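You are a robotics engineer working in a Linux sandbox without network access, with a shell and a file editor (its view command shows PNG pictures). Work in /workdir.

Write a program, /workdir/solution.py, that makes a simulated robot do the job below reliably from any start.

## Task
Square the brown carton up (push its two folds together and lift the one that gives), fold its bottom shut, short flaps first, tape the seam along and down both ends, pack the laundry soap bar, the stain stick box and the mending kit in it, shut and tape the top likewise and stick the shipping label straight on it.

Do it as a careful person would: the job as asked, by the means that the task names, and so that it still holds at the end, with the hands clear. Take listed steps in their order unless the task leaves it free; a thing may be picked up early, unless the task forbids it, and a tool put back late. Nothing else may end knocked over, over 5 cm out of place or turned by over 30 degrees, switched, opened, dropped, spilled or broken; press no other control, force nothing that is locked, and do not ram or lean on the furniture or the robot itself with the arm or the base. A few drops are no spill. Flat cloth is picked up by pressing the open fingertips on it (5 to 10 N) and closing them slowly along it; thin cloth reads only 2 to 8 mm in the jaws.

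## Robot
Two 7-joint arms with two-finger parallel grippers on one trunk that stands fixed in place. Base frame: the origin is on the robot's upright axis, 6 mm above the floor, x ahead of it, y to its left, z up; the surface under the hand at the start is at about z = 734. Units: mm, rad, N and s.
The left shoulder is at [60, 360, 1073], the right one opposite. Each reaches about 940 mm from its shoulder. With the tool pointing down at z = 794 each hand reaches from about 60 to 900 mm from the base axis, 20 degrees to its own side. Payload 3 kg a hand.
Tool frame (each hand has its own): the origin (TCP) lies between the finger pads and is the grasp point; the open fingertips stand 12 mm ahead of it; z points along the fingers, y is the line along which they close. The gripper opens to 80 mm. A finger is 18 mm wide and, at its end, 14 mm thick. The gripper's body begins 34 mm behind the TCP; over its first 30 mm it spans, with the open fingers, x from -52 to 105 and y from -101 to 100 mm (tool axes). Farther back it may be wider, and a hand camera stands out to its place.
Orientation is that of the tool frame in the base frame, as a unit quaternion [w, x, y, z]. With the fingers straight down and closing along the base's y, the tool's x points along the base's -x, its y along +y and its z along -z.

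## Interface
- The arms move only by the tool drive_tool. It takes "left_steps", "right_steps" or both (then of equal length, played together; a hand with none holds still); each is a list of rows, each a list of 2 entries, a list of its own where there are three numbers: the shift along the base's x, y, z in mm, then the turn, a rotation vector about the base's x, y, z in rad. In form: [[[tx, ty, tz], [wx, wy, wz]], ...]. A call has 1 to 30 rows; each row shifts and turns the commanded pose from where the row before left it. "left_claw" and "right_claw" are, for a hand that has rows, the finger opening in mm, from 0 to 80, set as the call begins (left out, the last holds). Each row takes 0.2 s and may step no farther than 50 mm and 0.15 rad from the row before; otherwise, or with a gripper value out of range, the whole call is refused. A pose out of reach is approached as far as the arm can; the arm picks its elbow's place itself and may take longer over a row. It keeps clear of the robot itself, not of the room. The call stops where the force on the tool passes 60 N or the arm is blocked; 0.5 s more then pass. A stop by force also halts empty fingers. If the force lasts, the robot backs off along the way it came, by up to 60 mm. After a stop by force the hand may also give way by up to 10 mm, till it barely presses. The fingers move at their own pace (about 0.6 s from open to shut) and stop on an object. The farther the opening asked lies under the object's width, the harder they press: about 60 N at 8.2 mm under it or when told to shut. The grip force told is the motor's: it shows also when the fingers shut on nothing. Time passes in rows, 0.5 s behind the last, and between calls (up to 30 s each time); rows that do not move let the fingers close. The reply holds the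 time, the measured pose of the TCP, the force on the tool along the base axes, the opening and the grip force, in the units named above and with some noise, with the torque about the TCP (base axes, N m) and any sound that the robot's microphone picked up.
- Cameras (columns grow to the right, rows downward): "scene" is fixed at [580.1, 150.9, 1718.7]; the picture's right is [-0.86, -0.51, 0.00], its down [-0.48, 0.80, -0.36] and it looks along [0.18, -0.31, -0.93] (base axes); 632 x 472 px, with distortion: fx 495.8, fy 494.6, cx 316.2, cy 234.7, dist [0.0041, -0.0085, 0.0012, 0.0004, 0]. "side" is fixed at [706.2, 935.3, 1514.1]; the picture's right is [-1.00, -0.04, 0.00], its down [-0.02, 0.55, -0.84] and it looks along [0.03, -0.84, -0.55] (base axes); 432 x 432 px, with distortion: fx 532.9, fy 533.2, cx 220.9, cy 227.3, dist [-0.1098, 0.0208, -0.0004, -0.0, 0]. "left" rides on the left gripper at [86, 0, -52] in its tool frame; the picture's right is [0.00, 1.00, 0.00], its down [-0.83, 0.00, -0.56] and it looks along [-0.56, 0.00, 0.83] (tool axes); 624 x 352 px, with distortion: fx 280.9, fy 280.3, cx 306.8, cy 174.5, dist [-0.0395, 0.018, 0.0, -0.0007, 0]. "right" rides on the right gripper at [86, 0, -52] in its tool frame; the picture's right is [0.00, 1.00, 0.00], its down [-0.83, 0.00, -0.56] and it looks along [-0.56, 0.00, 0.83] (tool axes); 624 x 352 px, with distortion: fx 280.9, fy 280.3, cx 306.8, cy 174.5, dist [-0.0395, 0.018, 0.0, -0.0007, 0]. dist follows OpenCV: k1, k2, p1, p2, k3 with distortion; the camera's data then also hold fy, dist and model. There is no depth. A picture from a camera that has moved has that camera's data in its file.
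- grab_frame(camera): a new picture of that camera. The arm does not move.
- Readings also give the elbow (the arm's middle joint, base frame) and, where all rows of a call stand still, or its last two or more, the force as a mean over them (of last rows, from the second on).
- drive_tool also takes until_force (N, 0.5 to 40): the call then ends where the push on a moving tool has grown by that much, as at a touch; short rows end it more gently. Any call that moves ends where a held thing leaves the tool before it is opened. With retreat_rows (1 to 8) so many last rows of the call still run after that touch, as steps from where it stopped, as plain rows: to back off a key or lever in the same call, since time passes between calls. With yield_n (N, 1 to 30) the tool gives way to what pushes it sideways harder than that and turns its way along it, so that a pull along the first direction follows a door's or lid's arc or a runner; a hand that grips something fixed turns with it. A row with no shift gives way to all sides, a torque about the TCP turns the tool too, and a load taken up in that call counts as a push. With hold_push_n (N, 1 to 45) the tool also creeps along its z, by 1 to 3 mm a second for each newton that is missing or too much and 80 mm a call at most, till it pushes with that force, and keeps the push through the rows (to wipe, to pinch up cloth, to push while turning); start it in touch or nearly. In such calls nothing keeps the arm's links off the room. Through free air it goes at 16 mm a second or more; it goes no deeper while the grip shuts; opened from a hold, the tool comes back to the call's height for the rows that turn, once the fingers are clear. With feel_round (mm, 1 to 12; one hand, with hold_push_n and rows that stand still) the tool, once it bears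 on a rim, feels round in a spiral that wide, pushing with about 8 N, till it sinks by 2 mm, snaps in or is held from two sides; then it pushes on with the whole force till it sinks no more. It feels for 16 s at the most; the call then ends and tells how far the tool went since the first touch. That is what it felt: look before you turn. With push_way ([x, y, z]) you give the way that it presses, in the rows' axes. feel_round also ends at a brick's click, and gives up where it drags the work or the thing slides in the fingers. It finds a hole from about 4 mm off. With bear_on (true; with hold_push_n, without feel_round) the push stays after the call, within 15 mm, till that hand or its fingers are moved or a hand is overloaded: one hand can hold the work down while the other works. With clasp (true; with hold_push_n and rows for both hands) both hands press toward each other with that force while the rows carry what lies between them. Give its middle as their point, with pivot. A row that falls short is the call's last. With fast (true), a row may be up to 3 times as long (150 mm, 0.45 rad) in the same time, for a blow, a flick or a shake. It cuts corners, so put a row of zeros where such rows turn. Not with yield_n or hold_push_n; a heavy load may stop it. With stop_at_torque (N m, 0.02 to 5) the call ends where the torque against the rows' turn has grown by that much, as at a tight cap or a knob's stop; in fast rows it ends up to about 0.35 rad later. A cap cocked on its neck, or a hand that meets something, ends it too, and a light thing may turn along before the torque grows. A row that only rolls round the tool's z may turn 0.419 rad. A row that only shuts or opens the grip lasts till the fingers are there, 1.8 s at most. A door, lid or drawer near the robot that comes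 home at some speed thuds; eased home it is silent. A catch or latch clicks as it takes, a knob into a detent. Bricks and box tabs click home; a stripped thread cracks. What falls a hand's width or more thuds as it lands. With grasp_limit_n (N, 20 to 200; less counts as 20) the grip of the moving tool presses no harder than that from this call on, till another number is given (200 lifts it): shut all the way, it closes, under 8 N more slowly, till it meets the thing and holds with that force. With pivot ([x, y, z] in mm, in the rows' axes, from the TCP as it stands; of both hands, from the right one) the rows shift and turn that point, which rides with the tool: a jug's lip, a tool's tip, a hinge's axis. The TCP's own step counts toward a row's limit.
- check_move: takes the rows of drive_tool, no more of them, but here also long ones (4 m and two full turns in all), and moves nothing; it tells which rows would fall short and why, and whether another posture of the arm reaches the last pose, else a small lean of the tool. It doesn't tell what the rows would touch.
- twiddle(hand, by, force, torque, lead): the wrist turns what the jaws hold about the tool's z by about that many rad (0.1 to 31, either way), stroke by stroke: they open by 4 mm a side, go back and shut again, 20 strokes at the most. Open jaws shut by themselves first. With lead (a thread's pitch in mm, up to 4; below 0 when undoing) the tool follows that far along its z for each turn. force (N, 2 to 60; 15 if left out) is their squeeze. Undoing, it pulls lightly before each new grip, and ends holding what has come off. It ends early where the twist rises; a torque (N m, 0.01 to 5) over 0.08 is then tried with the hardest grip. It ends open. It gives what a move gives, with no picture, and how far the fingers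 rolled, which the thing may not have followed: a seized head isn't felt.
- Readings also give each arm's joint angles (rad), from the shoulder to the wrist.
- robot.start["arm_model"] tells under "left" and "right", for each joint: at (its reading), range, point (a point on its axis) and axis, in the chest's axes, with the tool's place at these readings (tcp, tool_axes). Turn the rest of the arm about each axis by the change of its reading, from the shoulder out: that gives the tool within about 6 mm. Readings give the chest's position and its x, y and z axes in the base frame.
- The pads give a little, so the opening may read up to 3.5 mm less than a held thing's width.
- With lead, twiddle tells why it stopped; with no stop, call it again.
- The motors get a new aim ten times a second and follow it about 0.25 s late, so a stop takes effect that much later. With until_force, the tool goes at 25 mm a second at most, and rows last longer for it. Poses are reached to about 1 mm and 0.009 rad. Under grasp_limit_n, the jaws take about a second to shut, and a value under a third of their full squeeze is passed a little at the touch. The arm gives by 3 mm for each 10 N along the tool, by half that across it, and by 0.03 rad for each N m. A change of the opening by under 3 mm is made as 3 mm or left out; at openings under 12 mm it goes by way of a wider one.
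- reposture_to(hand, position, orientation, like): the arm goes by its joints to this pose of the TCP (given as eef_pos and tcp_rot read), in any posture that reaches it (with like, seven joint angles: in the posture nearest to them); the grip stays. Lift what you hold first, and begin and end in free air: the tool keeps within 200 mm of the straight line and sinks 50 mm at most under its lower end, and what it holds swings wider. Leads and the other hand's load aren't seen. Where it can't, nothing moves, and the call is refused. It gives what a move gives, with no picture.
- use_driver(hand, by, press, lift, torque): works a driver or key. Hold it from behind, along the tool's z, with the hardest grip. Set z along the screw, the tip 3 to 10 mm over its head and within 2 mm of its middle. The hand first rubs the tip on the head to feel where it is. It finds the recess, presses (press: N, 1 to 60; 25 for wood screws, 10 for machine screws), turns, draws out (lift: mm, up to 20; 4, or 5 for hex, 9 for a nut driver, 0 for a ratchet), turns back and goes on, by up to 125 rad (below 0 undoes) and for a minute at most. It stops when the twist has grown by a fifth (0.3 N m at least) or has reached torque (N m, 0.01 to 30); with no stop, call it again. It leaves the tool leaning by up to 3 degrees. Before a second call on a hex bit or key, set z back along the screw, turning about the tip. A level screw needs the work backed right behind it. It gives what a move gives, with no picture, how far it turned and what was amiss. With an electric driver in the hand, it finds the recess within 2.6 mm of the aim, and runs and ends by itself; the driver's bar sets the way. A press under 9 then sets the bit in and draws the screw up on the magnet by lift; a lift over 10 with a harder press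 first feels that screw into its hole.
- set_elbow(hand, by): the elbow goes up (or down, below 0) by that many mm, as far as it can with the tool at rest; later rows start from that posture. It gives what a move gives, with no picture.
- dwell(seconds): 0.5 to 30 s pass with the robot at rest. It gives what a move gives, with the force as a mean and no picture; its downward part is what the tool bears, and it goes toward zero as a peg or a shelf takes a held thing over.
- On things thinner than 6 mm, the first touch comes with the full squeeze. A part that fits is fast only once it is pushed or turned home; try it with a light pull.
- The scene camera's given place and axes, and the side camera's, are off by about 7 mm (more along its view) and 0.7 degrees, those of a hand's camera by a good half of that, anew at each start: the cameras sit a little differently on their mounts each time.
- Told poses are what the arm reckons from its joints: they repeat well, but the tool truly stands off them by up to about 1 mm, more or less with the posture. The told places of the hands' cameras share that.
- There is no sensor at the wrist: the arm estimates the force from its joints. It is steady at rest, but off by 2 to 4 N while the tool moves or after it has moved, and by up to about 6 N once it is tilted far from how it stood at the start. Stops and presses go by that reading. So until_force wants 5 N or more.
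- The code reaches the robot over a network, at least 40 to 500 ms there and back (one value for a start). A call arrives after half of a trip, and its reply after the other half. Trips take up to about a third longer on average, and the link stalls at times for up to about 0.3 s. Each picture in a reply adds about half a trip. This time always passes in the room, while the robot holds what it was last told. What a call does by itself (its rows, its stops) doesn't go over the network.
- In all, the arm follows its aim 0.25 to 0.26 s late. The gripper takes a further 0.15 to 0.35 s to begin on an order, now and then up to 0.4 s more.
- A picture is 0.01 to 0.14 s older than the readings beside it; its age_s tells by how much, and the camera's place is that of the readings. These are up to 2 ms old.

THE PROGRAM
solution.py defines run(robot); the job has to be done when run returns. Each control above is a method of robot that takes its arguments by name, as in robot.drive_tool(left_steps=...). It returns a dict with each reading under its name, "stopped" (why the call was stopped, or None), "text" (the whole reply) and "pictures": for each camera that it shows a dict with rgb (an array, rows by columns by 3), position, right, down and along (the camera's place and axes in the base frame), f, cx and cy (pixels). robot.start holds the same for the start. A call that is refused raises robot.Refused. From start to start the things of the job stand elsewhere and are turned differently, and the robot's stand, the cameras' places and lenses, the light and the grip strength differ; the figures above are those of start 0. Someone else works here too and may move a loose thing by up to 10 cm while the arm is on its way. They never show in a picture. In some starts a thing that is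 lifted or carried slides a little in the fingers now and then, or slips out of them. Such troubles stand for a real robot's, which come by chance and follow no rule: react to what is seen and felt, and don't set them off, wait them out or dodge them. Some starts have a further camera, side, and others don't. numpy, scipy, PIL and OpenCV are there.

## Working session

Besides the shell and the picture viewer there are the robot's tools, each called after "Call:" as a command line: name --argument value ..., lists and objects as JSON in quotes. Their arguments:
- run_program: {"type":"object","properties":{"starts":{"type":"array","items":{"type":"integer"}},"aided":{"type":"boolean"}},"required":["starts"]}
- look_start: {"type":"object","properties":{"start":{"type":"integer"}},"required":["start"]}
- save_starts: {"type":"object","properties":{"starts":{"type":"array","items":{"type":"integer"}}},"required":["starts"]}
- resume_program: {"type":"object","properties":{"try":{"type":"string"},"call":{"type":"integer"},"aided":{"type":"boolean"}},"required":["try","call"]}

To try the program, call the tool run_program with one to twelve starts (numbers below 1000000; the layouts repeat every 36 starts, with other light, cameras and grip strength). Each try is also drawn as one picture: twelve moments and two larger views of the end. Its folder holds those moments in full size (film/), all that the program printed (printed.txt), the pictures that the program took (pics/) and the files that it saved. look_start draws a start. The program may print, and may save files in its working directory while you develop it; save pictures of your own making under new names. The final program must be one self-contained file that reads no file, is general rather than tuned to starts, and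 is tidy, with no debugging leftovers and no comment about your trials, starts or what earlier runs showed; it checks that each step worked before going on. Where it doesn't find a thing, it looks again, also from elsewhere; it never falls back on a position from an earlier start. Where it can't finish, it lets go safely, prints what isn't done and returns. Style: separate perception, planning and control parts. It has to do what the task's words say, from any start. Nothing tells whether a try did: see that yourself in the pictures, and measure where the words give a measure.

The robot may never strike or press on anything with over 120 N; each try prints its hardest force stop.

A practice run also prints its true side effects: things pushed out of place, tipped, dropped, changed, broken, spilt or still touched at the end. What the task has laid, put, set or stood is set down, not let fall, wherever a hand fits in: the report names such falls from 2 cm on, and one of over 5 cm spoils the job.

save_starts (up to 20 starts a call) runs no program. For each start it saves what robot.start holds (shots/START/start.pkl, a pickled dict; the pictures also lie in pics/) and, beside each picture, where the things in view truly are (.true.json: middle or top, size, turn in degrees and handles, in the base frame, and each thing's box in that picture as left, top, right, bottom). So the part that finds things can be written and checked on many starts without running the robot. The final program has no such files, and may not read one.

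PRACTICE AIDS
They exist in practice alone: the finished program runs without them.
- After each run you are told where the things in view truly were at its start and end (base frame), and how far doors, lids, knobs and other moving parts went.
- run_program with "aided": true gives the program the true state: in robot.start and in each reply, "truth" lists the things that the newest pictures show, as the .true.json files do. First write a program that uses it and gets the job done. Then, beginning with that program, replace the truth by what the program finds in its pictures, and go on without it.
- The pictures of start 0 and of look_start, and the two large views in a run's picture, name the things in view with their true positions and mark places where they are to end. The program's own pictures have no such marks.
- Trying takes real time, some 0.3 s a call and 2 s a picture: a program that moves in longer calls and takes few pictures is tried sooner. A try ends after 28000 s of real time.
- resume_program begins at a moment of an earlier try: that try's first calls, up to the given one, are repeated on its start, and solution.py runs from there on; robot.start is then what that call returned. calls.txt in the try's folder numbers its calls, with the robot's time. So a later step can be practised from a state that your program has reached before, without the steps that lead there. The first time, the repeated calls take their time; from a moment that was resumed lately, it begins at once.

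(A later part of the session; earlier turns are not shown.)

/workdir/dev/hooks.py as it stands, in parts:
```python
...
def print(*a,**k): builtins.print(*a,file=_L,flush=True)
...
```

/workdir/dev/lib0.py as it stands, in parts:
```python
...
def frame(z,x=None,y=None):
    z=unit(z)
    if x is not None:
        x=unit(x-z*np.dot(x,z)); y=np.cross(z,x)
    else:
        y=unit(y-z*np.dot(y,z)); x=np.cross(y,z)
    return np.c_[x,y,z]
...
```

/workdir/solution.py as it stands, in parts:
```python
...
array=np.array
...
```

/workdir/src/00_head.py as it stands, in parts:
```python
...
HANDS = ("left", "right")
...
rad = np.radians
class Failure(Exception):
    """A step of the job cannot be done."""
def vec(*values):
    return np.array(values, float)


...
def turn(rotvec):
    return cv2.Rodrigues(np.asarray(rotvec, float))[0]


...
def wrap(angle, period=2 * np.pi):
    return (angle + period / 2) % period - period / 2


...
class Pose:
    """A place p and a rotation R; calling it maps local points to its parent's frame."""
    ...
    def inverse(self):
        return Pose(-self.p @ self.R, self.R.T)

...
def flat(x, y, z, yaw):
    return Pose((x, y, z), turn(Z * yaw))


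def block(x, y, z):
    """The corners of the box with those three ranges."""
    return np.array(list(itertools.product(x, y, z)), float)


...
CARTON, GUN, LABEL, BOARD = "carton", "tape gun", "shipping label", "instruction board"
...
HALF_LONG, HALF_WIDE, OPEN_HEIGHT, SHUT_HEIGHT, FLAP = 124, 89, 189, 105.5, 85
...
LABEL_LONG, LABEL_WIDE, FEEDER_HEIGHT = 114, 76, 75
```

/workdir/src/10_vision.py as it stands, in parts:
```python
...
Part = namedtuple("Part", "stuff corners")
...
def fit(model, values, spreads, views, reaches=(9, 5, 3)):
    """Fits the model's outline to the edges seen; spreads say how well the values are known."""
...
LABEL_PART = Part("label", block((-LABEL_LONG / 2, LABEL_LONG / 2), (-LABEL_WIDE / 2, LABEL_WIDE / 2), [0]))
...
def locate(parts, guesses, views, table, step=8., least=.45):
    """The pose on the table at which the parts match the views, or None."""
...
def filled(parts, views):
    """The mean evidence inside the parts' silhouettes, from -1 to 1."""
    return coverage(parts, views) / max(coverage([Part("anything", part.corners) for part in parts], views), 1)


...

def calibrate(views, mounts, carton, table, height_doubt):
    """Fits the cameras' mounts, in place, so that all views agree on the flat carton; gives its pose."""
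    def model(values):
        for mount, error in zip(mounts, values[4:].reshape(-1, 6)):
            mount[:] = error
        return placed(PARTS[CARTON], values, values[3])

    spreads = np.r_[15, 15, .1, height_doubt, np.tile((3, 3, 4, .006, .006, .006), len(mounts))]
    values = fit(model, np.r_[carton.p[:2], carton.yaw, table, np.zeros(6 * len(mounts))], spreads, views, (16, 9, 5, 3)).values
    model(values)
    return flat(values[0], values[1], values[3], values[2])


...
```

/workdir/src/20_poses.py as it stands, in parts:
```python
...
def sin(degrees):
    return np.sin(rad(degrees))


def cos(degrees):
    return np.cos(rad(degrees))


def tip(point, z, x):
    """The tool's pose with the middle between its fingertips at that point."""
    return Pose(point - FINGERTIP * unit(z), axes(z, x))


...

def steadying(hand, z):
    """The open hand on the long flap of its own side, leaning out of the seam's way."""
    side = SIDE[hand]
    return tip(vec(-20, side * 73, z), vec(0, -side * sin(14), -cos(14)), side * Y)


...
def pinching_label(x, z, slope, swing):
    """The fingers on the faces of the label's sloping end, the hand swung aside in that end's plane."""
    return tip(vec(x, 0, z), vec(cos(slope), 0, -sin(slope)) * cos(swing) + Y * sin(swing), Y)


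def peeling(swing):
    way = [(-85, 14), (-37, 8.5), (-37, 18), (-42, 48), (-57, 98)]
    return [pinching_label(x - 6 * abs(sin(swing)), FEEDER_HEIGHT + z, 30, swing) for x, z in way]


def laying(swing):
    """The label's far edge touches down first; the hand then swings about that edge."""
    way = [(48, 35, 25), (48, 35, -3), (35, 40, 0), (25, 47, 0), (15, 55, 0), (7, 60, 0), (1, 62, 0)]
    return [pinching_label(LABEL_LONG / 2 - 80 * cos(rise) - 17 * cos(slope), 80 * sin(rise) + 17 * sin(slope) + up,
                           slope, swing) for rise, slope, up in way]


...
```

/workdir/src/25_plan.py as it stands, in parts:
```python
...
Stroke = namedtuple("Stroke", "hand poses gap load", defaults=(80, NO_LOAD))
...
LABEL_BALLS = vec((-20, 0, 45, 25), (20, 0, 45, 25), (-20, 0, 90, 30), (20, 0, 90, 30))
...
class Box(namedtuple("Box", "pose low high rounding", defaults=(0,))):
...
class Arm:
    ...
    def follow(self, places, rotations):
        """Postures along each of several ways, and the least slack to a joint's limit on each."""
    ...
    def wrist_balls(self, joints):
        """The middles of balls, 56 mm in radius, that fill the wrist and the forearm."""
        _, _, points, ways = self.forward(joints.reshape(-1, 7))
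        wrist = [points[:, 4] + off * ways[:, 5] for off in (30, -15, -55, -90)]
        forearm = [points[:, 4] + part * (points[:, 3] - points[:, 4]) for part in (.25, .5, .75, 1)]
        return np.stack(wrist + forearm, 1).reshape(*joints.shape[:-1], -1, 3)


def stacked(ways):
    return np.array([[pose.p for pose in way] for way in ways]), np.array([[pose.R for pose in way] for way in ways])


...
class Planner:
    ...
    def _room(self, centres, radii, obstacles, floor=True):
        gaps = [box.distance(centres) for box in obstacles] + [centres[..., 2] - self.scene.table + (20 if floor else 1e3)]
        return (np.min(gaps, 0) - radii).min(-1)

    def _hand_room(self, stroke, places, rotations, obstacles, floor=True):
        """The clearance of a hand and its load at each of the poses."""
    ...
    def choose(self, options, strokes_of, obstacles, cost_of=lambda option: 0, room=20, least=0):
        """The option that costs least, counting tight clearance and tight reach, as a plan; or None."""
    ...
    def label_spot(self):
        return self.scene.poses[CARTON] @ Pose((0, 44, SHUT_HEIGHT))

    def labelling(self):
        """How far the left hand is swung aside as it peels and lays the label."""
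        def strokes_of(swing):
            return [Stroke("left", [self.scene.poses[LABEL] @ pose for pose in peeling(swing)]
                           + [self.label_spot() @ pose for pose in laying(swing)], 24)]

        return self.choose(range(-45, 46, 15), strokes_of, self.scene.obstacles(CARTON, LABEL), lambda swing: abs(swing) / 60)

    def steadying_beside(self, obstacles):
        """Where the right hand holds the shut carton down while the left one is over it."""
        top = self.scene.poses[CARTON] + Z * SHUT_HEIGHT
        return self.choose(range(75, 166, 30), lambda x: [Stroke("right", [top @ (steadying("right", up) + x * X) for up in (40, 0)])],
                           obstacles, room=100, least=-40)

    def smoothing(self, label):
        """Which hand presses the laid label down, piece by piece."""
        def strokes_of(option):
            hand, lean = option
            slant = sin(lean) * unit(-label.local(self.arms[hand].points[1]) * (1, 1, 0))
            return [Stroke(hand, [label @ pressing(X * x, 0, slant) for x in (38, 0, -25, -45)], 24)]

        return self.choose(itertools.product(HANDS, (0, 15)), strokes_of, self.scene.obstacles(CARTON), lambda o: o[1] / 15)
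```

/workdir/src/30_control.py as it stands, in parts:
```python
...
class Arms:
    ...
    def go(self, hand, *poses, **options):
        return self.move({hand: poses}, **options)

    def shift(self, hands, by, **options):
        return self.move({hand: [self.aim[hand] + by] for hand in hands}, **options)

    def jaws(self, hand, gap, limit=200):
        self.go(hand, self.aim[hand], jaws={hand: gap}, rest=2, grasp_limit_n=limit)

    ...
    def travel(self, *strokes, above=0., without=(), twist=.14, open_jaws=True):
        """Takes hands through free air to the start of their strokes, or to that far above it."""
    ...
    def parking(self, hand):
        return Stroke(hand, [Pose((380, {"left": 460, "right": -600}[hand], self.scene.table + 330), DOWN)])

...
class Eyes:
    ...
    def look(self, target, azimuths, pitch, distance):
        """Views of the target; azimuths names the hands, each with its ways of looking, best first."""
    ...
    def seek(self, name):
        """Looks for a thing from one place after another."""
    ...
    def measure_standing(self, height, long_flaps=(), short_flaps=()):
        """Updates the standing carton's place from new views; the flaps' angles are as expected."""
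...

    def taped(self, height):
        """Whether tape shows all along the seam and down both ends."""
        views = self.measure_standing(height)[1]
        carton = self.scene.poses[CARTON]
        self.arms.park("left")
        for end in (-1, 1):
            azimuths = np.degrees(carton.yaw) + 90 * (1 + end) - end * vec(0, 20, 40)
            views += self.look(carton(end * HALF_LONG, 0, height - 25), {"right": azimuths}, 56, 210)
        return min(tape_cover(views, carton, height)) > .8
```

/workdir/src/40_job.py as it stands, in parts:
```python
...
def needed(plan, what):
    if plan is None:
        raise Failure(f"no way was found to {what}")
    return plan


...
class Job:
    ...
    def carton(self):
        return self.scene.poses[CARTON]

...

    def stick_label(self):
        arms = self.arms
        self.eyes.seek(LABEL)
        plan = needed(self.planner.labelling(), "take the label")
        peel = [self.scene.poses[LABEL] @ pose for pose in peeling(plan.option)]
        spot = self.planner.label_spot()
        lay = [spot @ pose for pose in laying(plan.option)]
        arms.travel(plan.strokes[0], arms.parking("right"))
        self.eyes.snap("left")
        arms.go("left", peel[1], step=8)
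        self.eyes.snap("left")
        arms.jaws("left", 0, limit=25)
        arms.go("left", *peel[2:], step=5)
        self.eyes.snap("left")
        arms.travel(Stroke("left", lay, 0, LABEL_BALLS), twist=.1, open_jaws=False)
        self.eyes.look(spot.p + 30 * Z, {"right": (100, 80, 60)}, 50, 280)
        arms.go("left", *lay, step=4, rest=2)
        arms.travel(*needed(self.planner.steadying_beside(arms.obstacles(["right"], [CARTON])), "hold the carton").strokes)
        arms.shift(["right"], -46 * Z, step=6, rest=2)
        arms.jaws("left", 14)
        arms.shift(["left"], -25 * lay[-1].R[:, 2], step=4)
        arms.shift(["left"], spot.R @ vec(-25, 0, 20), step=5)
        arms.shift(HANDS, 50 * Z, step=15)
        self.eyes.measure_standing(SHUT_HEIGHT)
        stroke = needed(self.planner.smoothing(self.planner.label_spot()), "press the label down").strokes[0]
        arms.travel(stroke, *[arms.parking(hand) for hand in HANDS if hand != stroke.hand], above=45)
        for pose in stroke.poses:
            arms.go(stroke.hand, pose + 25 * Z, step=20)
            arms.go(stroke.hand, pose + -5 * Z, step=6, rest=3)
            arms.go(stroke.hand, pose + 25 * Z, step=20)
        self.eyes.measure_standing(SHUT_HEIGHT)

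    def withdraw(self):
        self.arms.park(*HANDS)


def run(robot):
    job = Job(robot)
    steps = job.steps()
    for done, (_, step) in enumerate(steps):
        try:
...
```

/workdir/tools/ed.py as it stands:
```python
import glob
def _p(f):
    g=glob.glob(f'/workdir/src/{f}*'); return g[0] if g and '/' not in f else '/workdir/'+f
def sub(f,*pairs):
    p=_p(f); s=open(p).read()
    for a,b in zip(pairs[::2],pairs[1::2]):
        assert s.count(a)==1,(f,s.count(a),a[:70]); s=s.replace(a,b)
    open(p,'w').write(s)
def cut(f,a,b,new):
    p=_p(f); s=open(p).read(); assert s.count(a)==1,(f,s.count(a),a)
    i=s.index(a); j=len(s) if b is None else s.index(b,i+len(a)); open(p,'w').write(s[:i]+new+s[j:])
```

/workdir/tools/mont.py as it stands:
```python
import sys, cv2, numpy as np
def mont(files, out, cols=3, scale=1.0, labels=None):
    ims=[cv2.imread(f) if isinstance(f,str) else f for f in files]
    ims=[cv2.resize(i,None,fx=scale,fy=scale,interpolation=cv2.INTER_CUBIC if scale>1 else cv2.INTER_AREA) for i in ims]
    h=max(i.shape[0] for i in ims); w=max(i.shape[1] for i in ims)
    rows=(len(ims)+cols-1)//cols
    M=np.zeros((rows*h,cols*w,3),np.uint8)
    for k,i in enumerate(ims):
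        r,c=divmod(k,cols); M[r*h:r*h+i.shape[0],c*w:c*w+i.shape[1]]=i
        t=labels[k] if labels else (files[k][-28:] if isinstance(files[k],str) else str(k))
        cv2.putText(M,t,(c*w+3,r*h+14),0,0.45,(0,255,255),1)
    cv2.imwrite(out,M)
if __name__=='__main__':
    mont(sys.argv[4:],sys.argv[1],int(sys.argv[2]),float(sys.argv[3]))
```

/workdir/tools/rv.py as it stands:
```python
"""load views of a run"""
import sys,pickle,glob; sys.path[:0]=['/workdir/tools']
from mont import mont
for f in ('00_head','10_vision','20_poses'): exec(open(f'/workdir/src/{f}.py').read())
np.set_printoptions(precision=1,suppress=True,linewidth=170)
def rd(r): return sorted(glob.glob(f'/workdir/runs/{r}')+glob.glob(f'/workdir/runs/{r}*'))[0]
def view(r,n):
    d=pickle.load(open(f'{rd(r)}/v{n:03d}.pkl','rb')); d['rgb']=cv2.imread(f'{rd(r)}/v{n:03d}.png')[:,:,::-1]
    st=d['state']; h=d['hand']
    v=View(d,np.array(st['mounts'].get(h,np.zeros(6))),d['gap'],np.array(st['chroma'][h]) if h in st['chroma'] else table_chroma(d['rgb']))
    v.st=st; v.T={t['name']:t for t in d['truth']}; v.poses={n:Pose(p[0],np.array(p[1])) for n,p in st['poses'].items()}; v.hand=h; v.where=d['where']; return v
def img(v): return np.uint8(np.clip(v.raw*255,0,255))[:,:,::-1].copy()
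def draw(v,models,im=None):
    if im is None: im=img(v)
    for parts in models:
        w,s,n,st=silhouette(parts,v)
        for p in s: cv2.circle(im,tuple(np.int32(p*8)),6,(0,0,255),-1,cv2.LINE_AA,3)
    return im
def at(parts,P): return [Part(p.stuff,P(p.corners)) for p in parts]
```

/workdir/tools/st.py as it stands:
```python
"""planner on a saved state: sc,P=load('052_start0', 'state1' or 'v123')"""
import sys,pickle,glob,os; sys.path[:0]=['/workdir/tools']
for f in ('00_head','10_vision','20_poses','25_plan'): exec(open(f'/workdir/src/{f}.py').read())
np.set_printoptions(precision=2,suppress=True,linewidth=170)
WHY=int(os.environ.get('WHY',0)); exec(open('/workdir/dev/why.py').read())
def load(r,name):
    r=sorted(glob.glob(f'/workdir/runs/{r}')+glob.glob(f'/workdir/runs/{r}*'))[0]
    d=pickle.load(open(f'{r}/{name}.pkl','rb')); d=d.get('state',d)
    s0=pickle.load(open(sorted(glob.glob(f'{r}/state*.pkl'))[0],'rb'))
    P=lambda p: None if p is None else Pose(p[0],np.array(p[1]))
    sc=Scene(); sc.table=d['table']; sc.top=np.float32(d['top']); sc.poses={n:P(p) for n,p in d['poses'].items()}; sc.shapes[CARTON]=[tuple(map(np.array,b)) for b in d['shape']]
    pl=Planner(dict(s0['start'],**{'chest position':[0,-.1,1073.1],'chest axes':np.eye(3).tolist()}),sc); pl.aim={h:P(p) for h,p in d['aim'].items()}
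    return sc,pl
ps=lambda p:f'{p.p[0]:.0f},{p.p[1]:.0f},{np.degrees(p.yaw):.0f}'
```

Call:
resume_program --try "055_start2" --call 308 --aided true

```text
start 2: the program ran to its end; ended at 1280 s after 209 calls; force stops 0; side effects: pc label is still touched; picture: runs/058_start2/film.png
truly, at the start (base frame, mm): brown carton middle [602.0, -132.0, 735.0], turned -84.0 degrees; laundry soap bar middle [576.0, 73.0, 750.0], turned 175.0 degrees; brown carton inside top [557.0, -137.0, 821.0], turned -84.0 degrees; stain stick box middle [439.0, 116.0, 751.0], turned -74.0 degrees; mending kit middle [608.0, 188.0, 747.0], turned -167.0 degrees; shipping label middle [728.0, 148.0, 808.0], turned -100.0 degrees; brown carton back wall middle [618.0, -301.0, 744.0], turned to 178.0 degrees (shut 90.0, open 0.0); brown carton back top flap middle [712.0, -292.0, 744.0], turned to 0.0 degrees (shut 90.0, open 0.0); brown carton right wall middle [622.0, -336.0, 738.0], turned to 2.0 degrees (shut 90.0, open 0.0); brown carton back bottom flap middle [525.0, -310.0, 744.0], turned to 0.0 degrees (shut 90.0, open 0.0); brown carton right top flap middle [711.0, -327.0, 738.0], turned to -0.0 degrees (shut 90.0, open 0.0); brown carton right bottom flap middle [532.0, -345.0, 738.0], turned to -0.0 degrees (shut 90.0, open 0.0); brown carton left wall middle [598.0, -97.0, 741.0], turned to 2.0 degrees (shut 90.0, open 0.0); brown carton front top flap middle [695.0, -123.0, 735.0], turned to 0.0 degrees (shut 90.0, open 0.0); brown carton left top flap middle [688.0, -88.0, 741.0], turned to 0.0 degrees (shut 90.0, open 0.0); brown carton front bottom flap middle [508.0, -141.0, 735.0], turned to 0.0 degrees (shut 90.0, open 0.0)
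truly, at the end (base frame, mm): brown carton middle [598.0, -366.0, 785.0], turned -169.0 degrees; laundry soap bar middle [583.0, -256.0, 753.0], turned -78.0 degrees; stain stick box middle [539.0, -259.0, 758.0], turned -78.0 degrees; mending kit middle [577.0, -241.0, 787.0], turned 101.0 degrees; shipping label middle [579.0, -238.0, 854.0], turned -78.0 degrees; brown carton back top flap middle [567.0, -239.0, 836.0], turned to 90.3 degrees (shut 90.0, open 0.0); brown carton right top flap middle [501.0, -295.0, 831.0], turned to 91.1 degrees (shut 90.0, open 0.0); brown carton front top flap middle [590.0, -323.0, 836.0], turned to 90.3 degrees (shut 90.0, open 0.0); brown carton back wall middle [559.0, -197.0, 785.0], turned to 92.2 degrees (shut 90.0, open 0.0); brown carton right wall middle [459.0, -304.0, 785.0], turned to 87.8 degrees (shut 90.0, open 0.0); brown carton left top flap middle [656.0, -268.0, 830.0], turned to 92.5 degrees (shut 90.0, open 0.0); brown carton front bottom flap middle [590.0, -323.0, 735.0], turned to 90.0 degrees (shut 90.0, open 0.0); brown carton left bottom flap middle [656.0, -268.0, 739.0], turned to 90.8 degrees (shut 90.0, open 0.0); brown carton left wall middle [698.0, -258.0, 785.0], turned to 87.8 degrees (shut 90.0, open 0.0); blue tape gun middle [754.0, -486.0, 762.0], turned 3.0 degrees
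truly, parts that move: brown carton back wall turns from 90 (shut) to 0 (open) degrees: 178 at the start, 92.2 to 178 on the way, 92.2 at the end; brown carton back top flap turns from 90 (shut) to 0 (open) degrees: 0 at the start, 0 to 90.3 on the way, 90.3 at the end; brown carton right wall turns from 90 (shut) to 0 (open) degrees: 2 at the start, 2 to 87.8 on the way, 87.8 at the end; brown carton back bottom flap turns from 90 (shut) to 0 (open) degrees: 0 at the start, 0 to 90.3 on the way, 90.2 at the end; brown carton right top flap turns from 90 (shut) to 0 (open) degrees: -0 at the start, -1.1 to 152.1 on the way, 91.1 at the end; brown carton right bottom flap turns from 90 (shut) to 0 (open) degrees: -0 at the start, -0 to 90 on the way, 89.7 at the end; brown carton left wall turns from 90 (shut) to 0 (open) degrees: 2 at the start, 2 to 87.8 on the way, 87.8 at the end; brown carton front top flap turns from 90 (shut) to 0 (open) degrees: 0 at the start, 0 to 90.3 on the way, 90.3 at the end
FAILED step 11 call 517: Failure no way was found to hold the carton sim 1280s real 392s
```

```bash
cd /workdir && N=400 W=170 G=1 ./lg | grep "snap<look PIC" | sed -E 's/(label|feede|leafl|tape):[^ ]*//g; s/ [a-z][a-z]=[0-9-]+//g' | head -2;  N=400 W=250 G=1 ./lg "" "STEP 11" | grep "PIC\|!!\|->" | sed -E 's/(soap|stick|kit|feede|leafl|tape):[^ ]*//g; s/ [a-z][a-z]=[0-9-]+//g'
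```

```text
[311] snap<look PIC right carto:663,-282,785/-90/t90 soap:553,-278,754/1 stick:548,-327,758/2 kit:608,188,747/-167  rw
[325] snap<look PIC right carto:663,-280,785/-90/t90 soap:553,-274,754/1 stick:547,-317,758/1 kit:608,188,747/-167  rw
[503] snap<look PIC left carto:598,-366,785/-169/t90    label:728,148,808/-100  
     find shipping label -> 728.1,149.0,-10.1 
     labelling -> 15 
[506] snap<stick_label PIC left carto:598,-366,785/-169/t90    label:728,148,808/-100  
[508] snap<stick_label PIC left carto:598,-366,785/-169/t90    label:728,148,810/-100  
[511] snap<stick_label PIC left carto:598,-366,785/-169/t90    label:698,153,876/-100/t43  
[516] snap<look PIC right carto:598,-366,785/-169/t90    label:587,-236,901/-79/t47
  !! Failure no way was found to hold the carton
```

```bash
cd /workdir && WHY=1 ./py - <<'E'
from st import *
sc,P=load('058_start2','v516')
for sw in (0,15,30):
  aim=P.label_spot()@laying(sw)[-1]
  shapes = (((-55, -101, -260), (60, 101, -37)), ((0, -20, -90), (114, 20, -50)), ((-9, -55, -40), (9, 55, 12)))
  top=sc.poses[CARTON]+Z*SHUT_HEIGHT
  ob=[Box(aim,*s) for s in shapes]
  for x in (75,105,135,165):
    s=Stroke("right", [top @ (steadying("right", up) + x * X) for up in (40, 0)]); p,R=stacked([s.poses]); q,m=P.arms['right'].follow(p,R)
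    print(sw,x,P._hand_room(s,p,R,ob).round(),P._room(P.arms['right'].wrist_balls(q),62,ob).round(),m.round(2))
E
./py tools/mont.py /tmp/m.png 2 0.8 runs/058_start2/v{506,508,511,516}.png
```

```text
0 75 [[31. 35.]] [[ -0. -10.]] [1.01]
0 105 [[47. 51.]] [[-1. -3.]] [1.13]
0 135 [[56. 56.]] [[4. 0.]] [1.12]
0 165 [[60. 64.]] [[14. -5.]] [1.04]
15 75 [[16. 20.]] [[-31. -46.]] [1.01]
15 105 [[29. 36.]] [[-29. -60.]] [1.13]
15 135 [[35. 42.]] [[-33. -51.]] [1.12]
15 165 [[45. 50.]] [[-19. -31.]] [1.04]
30 75 [[-11.   4.]] [[-59. -66.]] [1.01]
30 105 [[-4. 14.]] [[-42. -58.]] [1.13]
30 135 [[ 7. 21.]] [[-32. -51.]] [1.12]
30 165 [[26. 33.]] [[-18. -31.]] [1.04]
```

View /tmp/m.png

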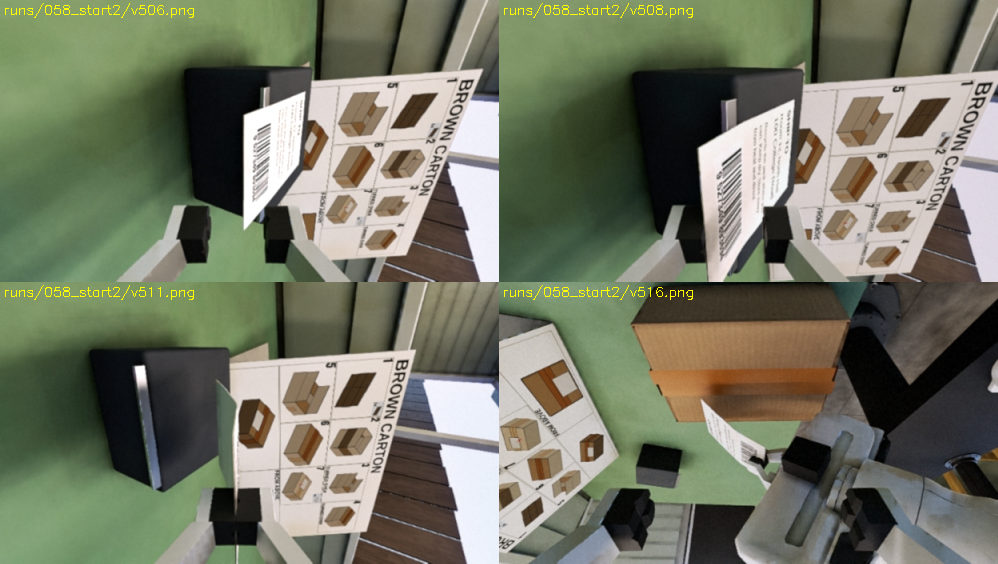

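```bash
cd /workdir && ./py - <<'E'
from ed import *
sub('10_vision','def calibrate(','''def held_label(root, views):
    """How a held label is shifted and turned from root, where its drooping body should begin; None if unseen."""
    def model(values):
        body = root @ flat(values[0], values[1], 0, values[2]) @ Pose(0 * X, turn(Y * values[3]))
        return [Part("label", body(block((0, LABEL_WIDE), (-LABEL_WIDE / 2, LABEL_WIDE / 2), [0])))]

    found = fit(model, (0, 0, 0, .25), vec(3, 3, .1, .1), views, (14, 9, 5, 3))
    return flat(*found.values[:2], 0, found.values[2]) if filled(model(found.values), views) > 0 else None


def laid_label(views, carton):
    """The label's pose on the shut carton, or None."""
    guesses = [(*carton(x, y, 0)[:2], carton.yaw) for x in (-30, 0, 30) for y in (-44, 0, 44)]
    return locate([LABEL_PART], guesses, views, carton.p[2] + SHUT_HEIGHT, least=.4)


def calibrate(''')
sub('20_poses','''def steadying(hand, z):''','''def steadying(hand, z, lean=14):''','''    return tip(vec(-20, side * 73, z), vec(0, -side * sin(14), -cos(14)), side * Y)''','''    return tip(vec(-20, side * 73, z - 2 + 9 * sin(lean)), vec(0, -side * sin(lean), -cos(lean)), side * Y)''',
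'''def laying(swing):''','''def label_root(swing):
    """Where the label's pinched end joins its body, in the tool's frame."""
    return pinching_label(-17, 0, 0, swing).inverse()


def laying(swing):''')
cut('25_plan','        return self.choose(range(75, 166, 30)','    def smoothing','''        return self.choose(itertools.product(range(20, 101, 40), (30, 45, 60)),
                           lambda o: [Stroke("right", [top @ (steadying("right", up, o[1]) + o[0] * X) for up in (40, 0)])],
                           obstacles, room=60)

''')
cut('40_job','    def stick_label(self):','    def withdraw','''    def stick_label(self):
        swing, slip = self.take_label()
        root = label_root(swing)
        self.lay_label([self.planner.label_spot() @ pose @ root @ (root @ slip).inverse() for pose in laying(swing)])
        self.smooth_label(self.eyes.laid_label() or self.planner.label_spot())
        label = self.eyes.laid_label()
        if label is None or abs(wrap(label.yaw - self.carton.yaw, np.pi)) > rad(6):
            raise Failure("the label is not seen lying straight on the carton")

    def take_label(self):
        """Peels the label off and brings it over the carton; gives the hand's swing and the label's slip in it."""
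        arms, spot = self.arms, self.planner.label_spot()
        for _ in range(4):
            self.eyes.seek(LABEL)
            swing, (stroke,) = needed(self.planner.labelling(), "take the label")
            peel = [self.scene.poses[LABEL] @ pose for pose in peeling(swing)]
            arms.travel(stroke, arms.parking("right"))
            arms.go("left", peel[1], step=8)
            arms.jaws("left", 0, limit=25)
            with contextlib.suppress(Slipped):
                arms.go("left", *peel[2:], step=5)
                arms.travel(Stroke("left", [spot @ pose for pose in laying(swing)], 0, LABEL_BALLS), twist=.1, open_jaws=False)
                for azimuths in ((110, 90, 70), (70, 50)):
                    slip = held_label(arms.pose("left") @ label_root(swing), self.eyes.look(spot.p + 50 * Z, {"right": azimuths}, 60, 280))
                    if slip:
                        return swing, slip
        raise Failure("the label could not be taken")

    def lay_label(self, way):
        """Lays the label, and holds the carton while the finger comes off the label's glue."""
        arms = self.arms
        arms.go("left", *way, step=4, rest=2)
        holding = self.planner.steadying_beside(arms.obstacles(["right"], [CARTON]))
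        if holding:
            with contextlib.suppress(FellShort):
                arms.travel(*holding.strokes)
                arms.shift(["right"], -48 * Z, step=6, rest=2)
        arms.jaws("left", 14)
        arms.shift(["left"], -25 * way[-1].R[:, 2], step=4)
        arms.shift(["left"], self.carton.R @ vec(-25, 0, 20), step=5)
        arms.shift(HANDS, 50 * Z, step=15)

    def smooth_label(self, label):
        arms, (stroke,) = self.arms, needed(self.planner.smoothing(label), "press the label down").strokes
        arms.travel(stroke, *[arms.parking(hand) for hand in HANDS if hand != stroke.hand], above=45)
        for pose in stroke.poses:
            arms.go(stroke.hand, pose + 25 * Z, step=20)
            arms.go(stroke.hand, pose + -5 * Z, step=6, rest=3)
            arms.go(stroke.hand, pose + 25 * Z, step=20)

''')
sub('30_control','''    def taped(self, height):''','''    def laid_label(self):
        return laid_label(self.measure_standing(SHUT_HEIGHT)[1], self.scene.poses[CARTON])

    def taped(self, height):''')
E
echo "held_label laid_label steadying_beside" >> dev/trace.txt
./py - <<'E'
from rv import *
v=view('058',516); a=v.st['aim']['left']; a=Pose(a[0],np.array(a[1]))
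s=held_label(a@label_root(15),[v]); print(s and (s.p,np.degrees(s.yaw)))
E
./build from=058:11
```

```text
(array([ 2.8, -0.7,  0. ]), np.float64(-2.1499795828779757))
resume 058_start2 call 497
```

```bash
cd /workdir && wc -l src/*.py && ./build from=058:11
```

```text
   118 src/00_head.py
   483 src/10_vision.py
   194 src/20_poses.py
   564 src/25_plan.py
   313 src/30_control.py
   493 src/40_job.py
  2165 total
resume 058_start2 call 497
```

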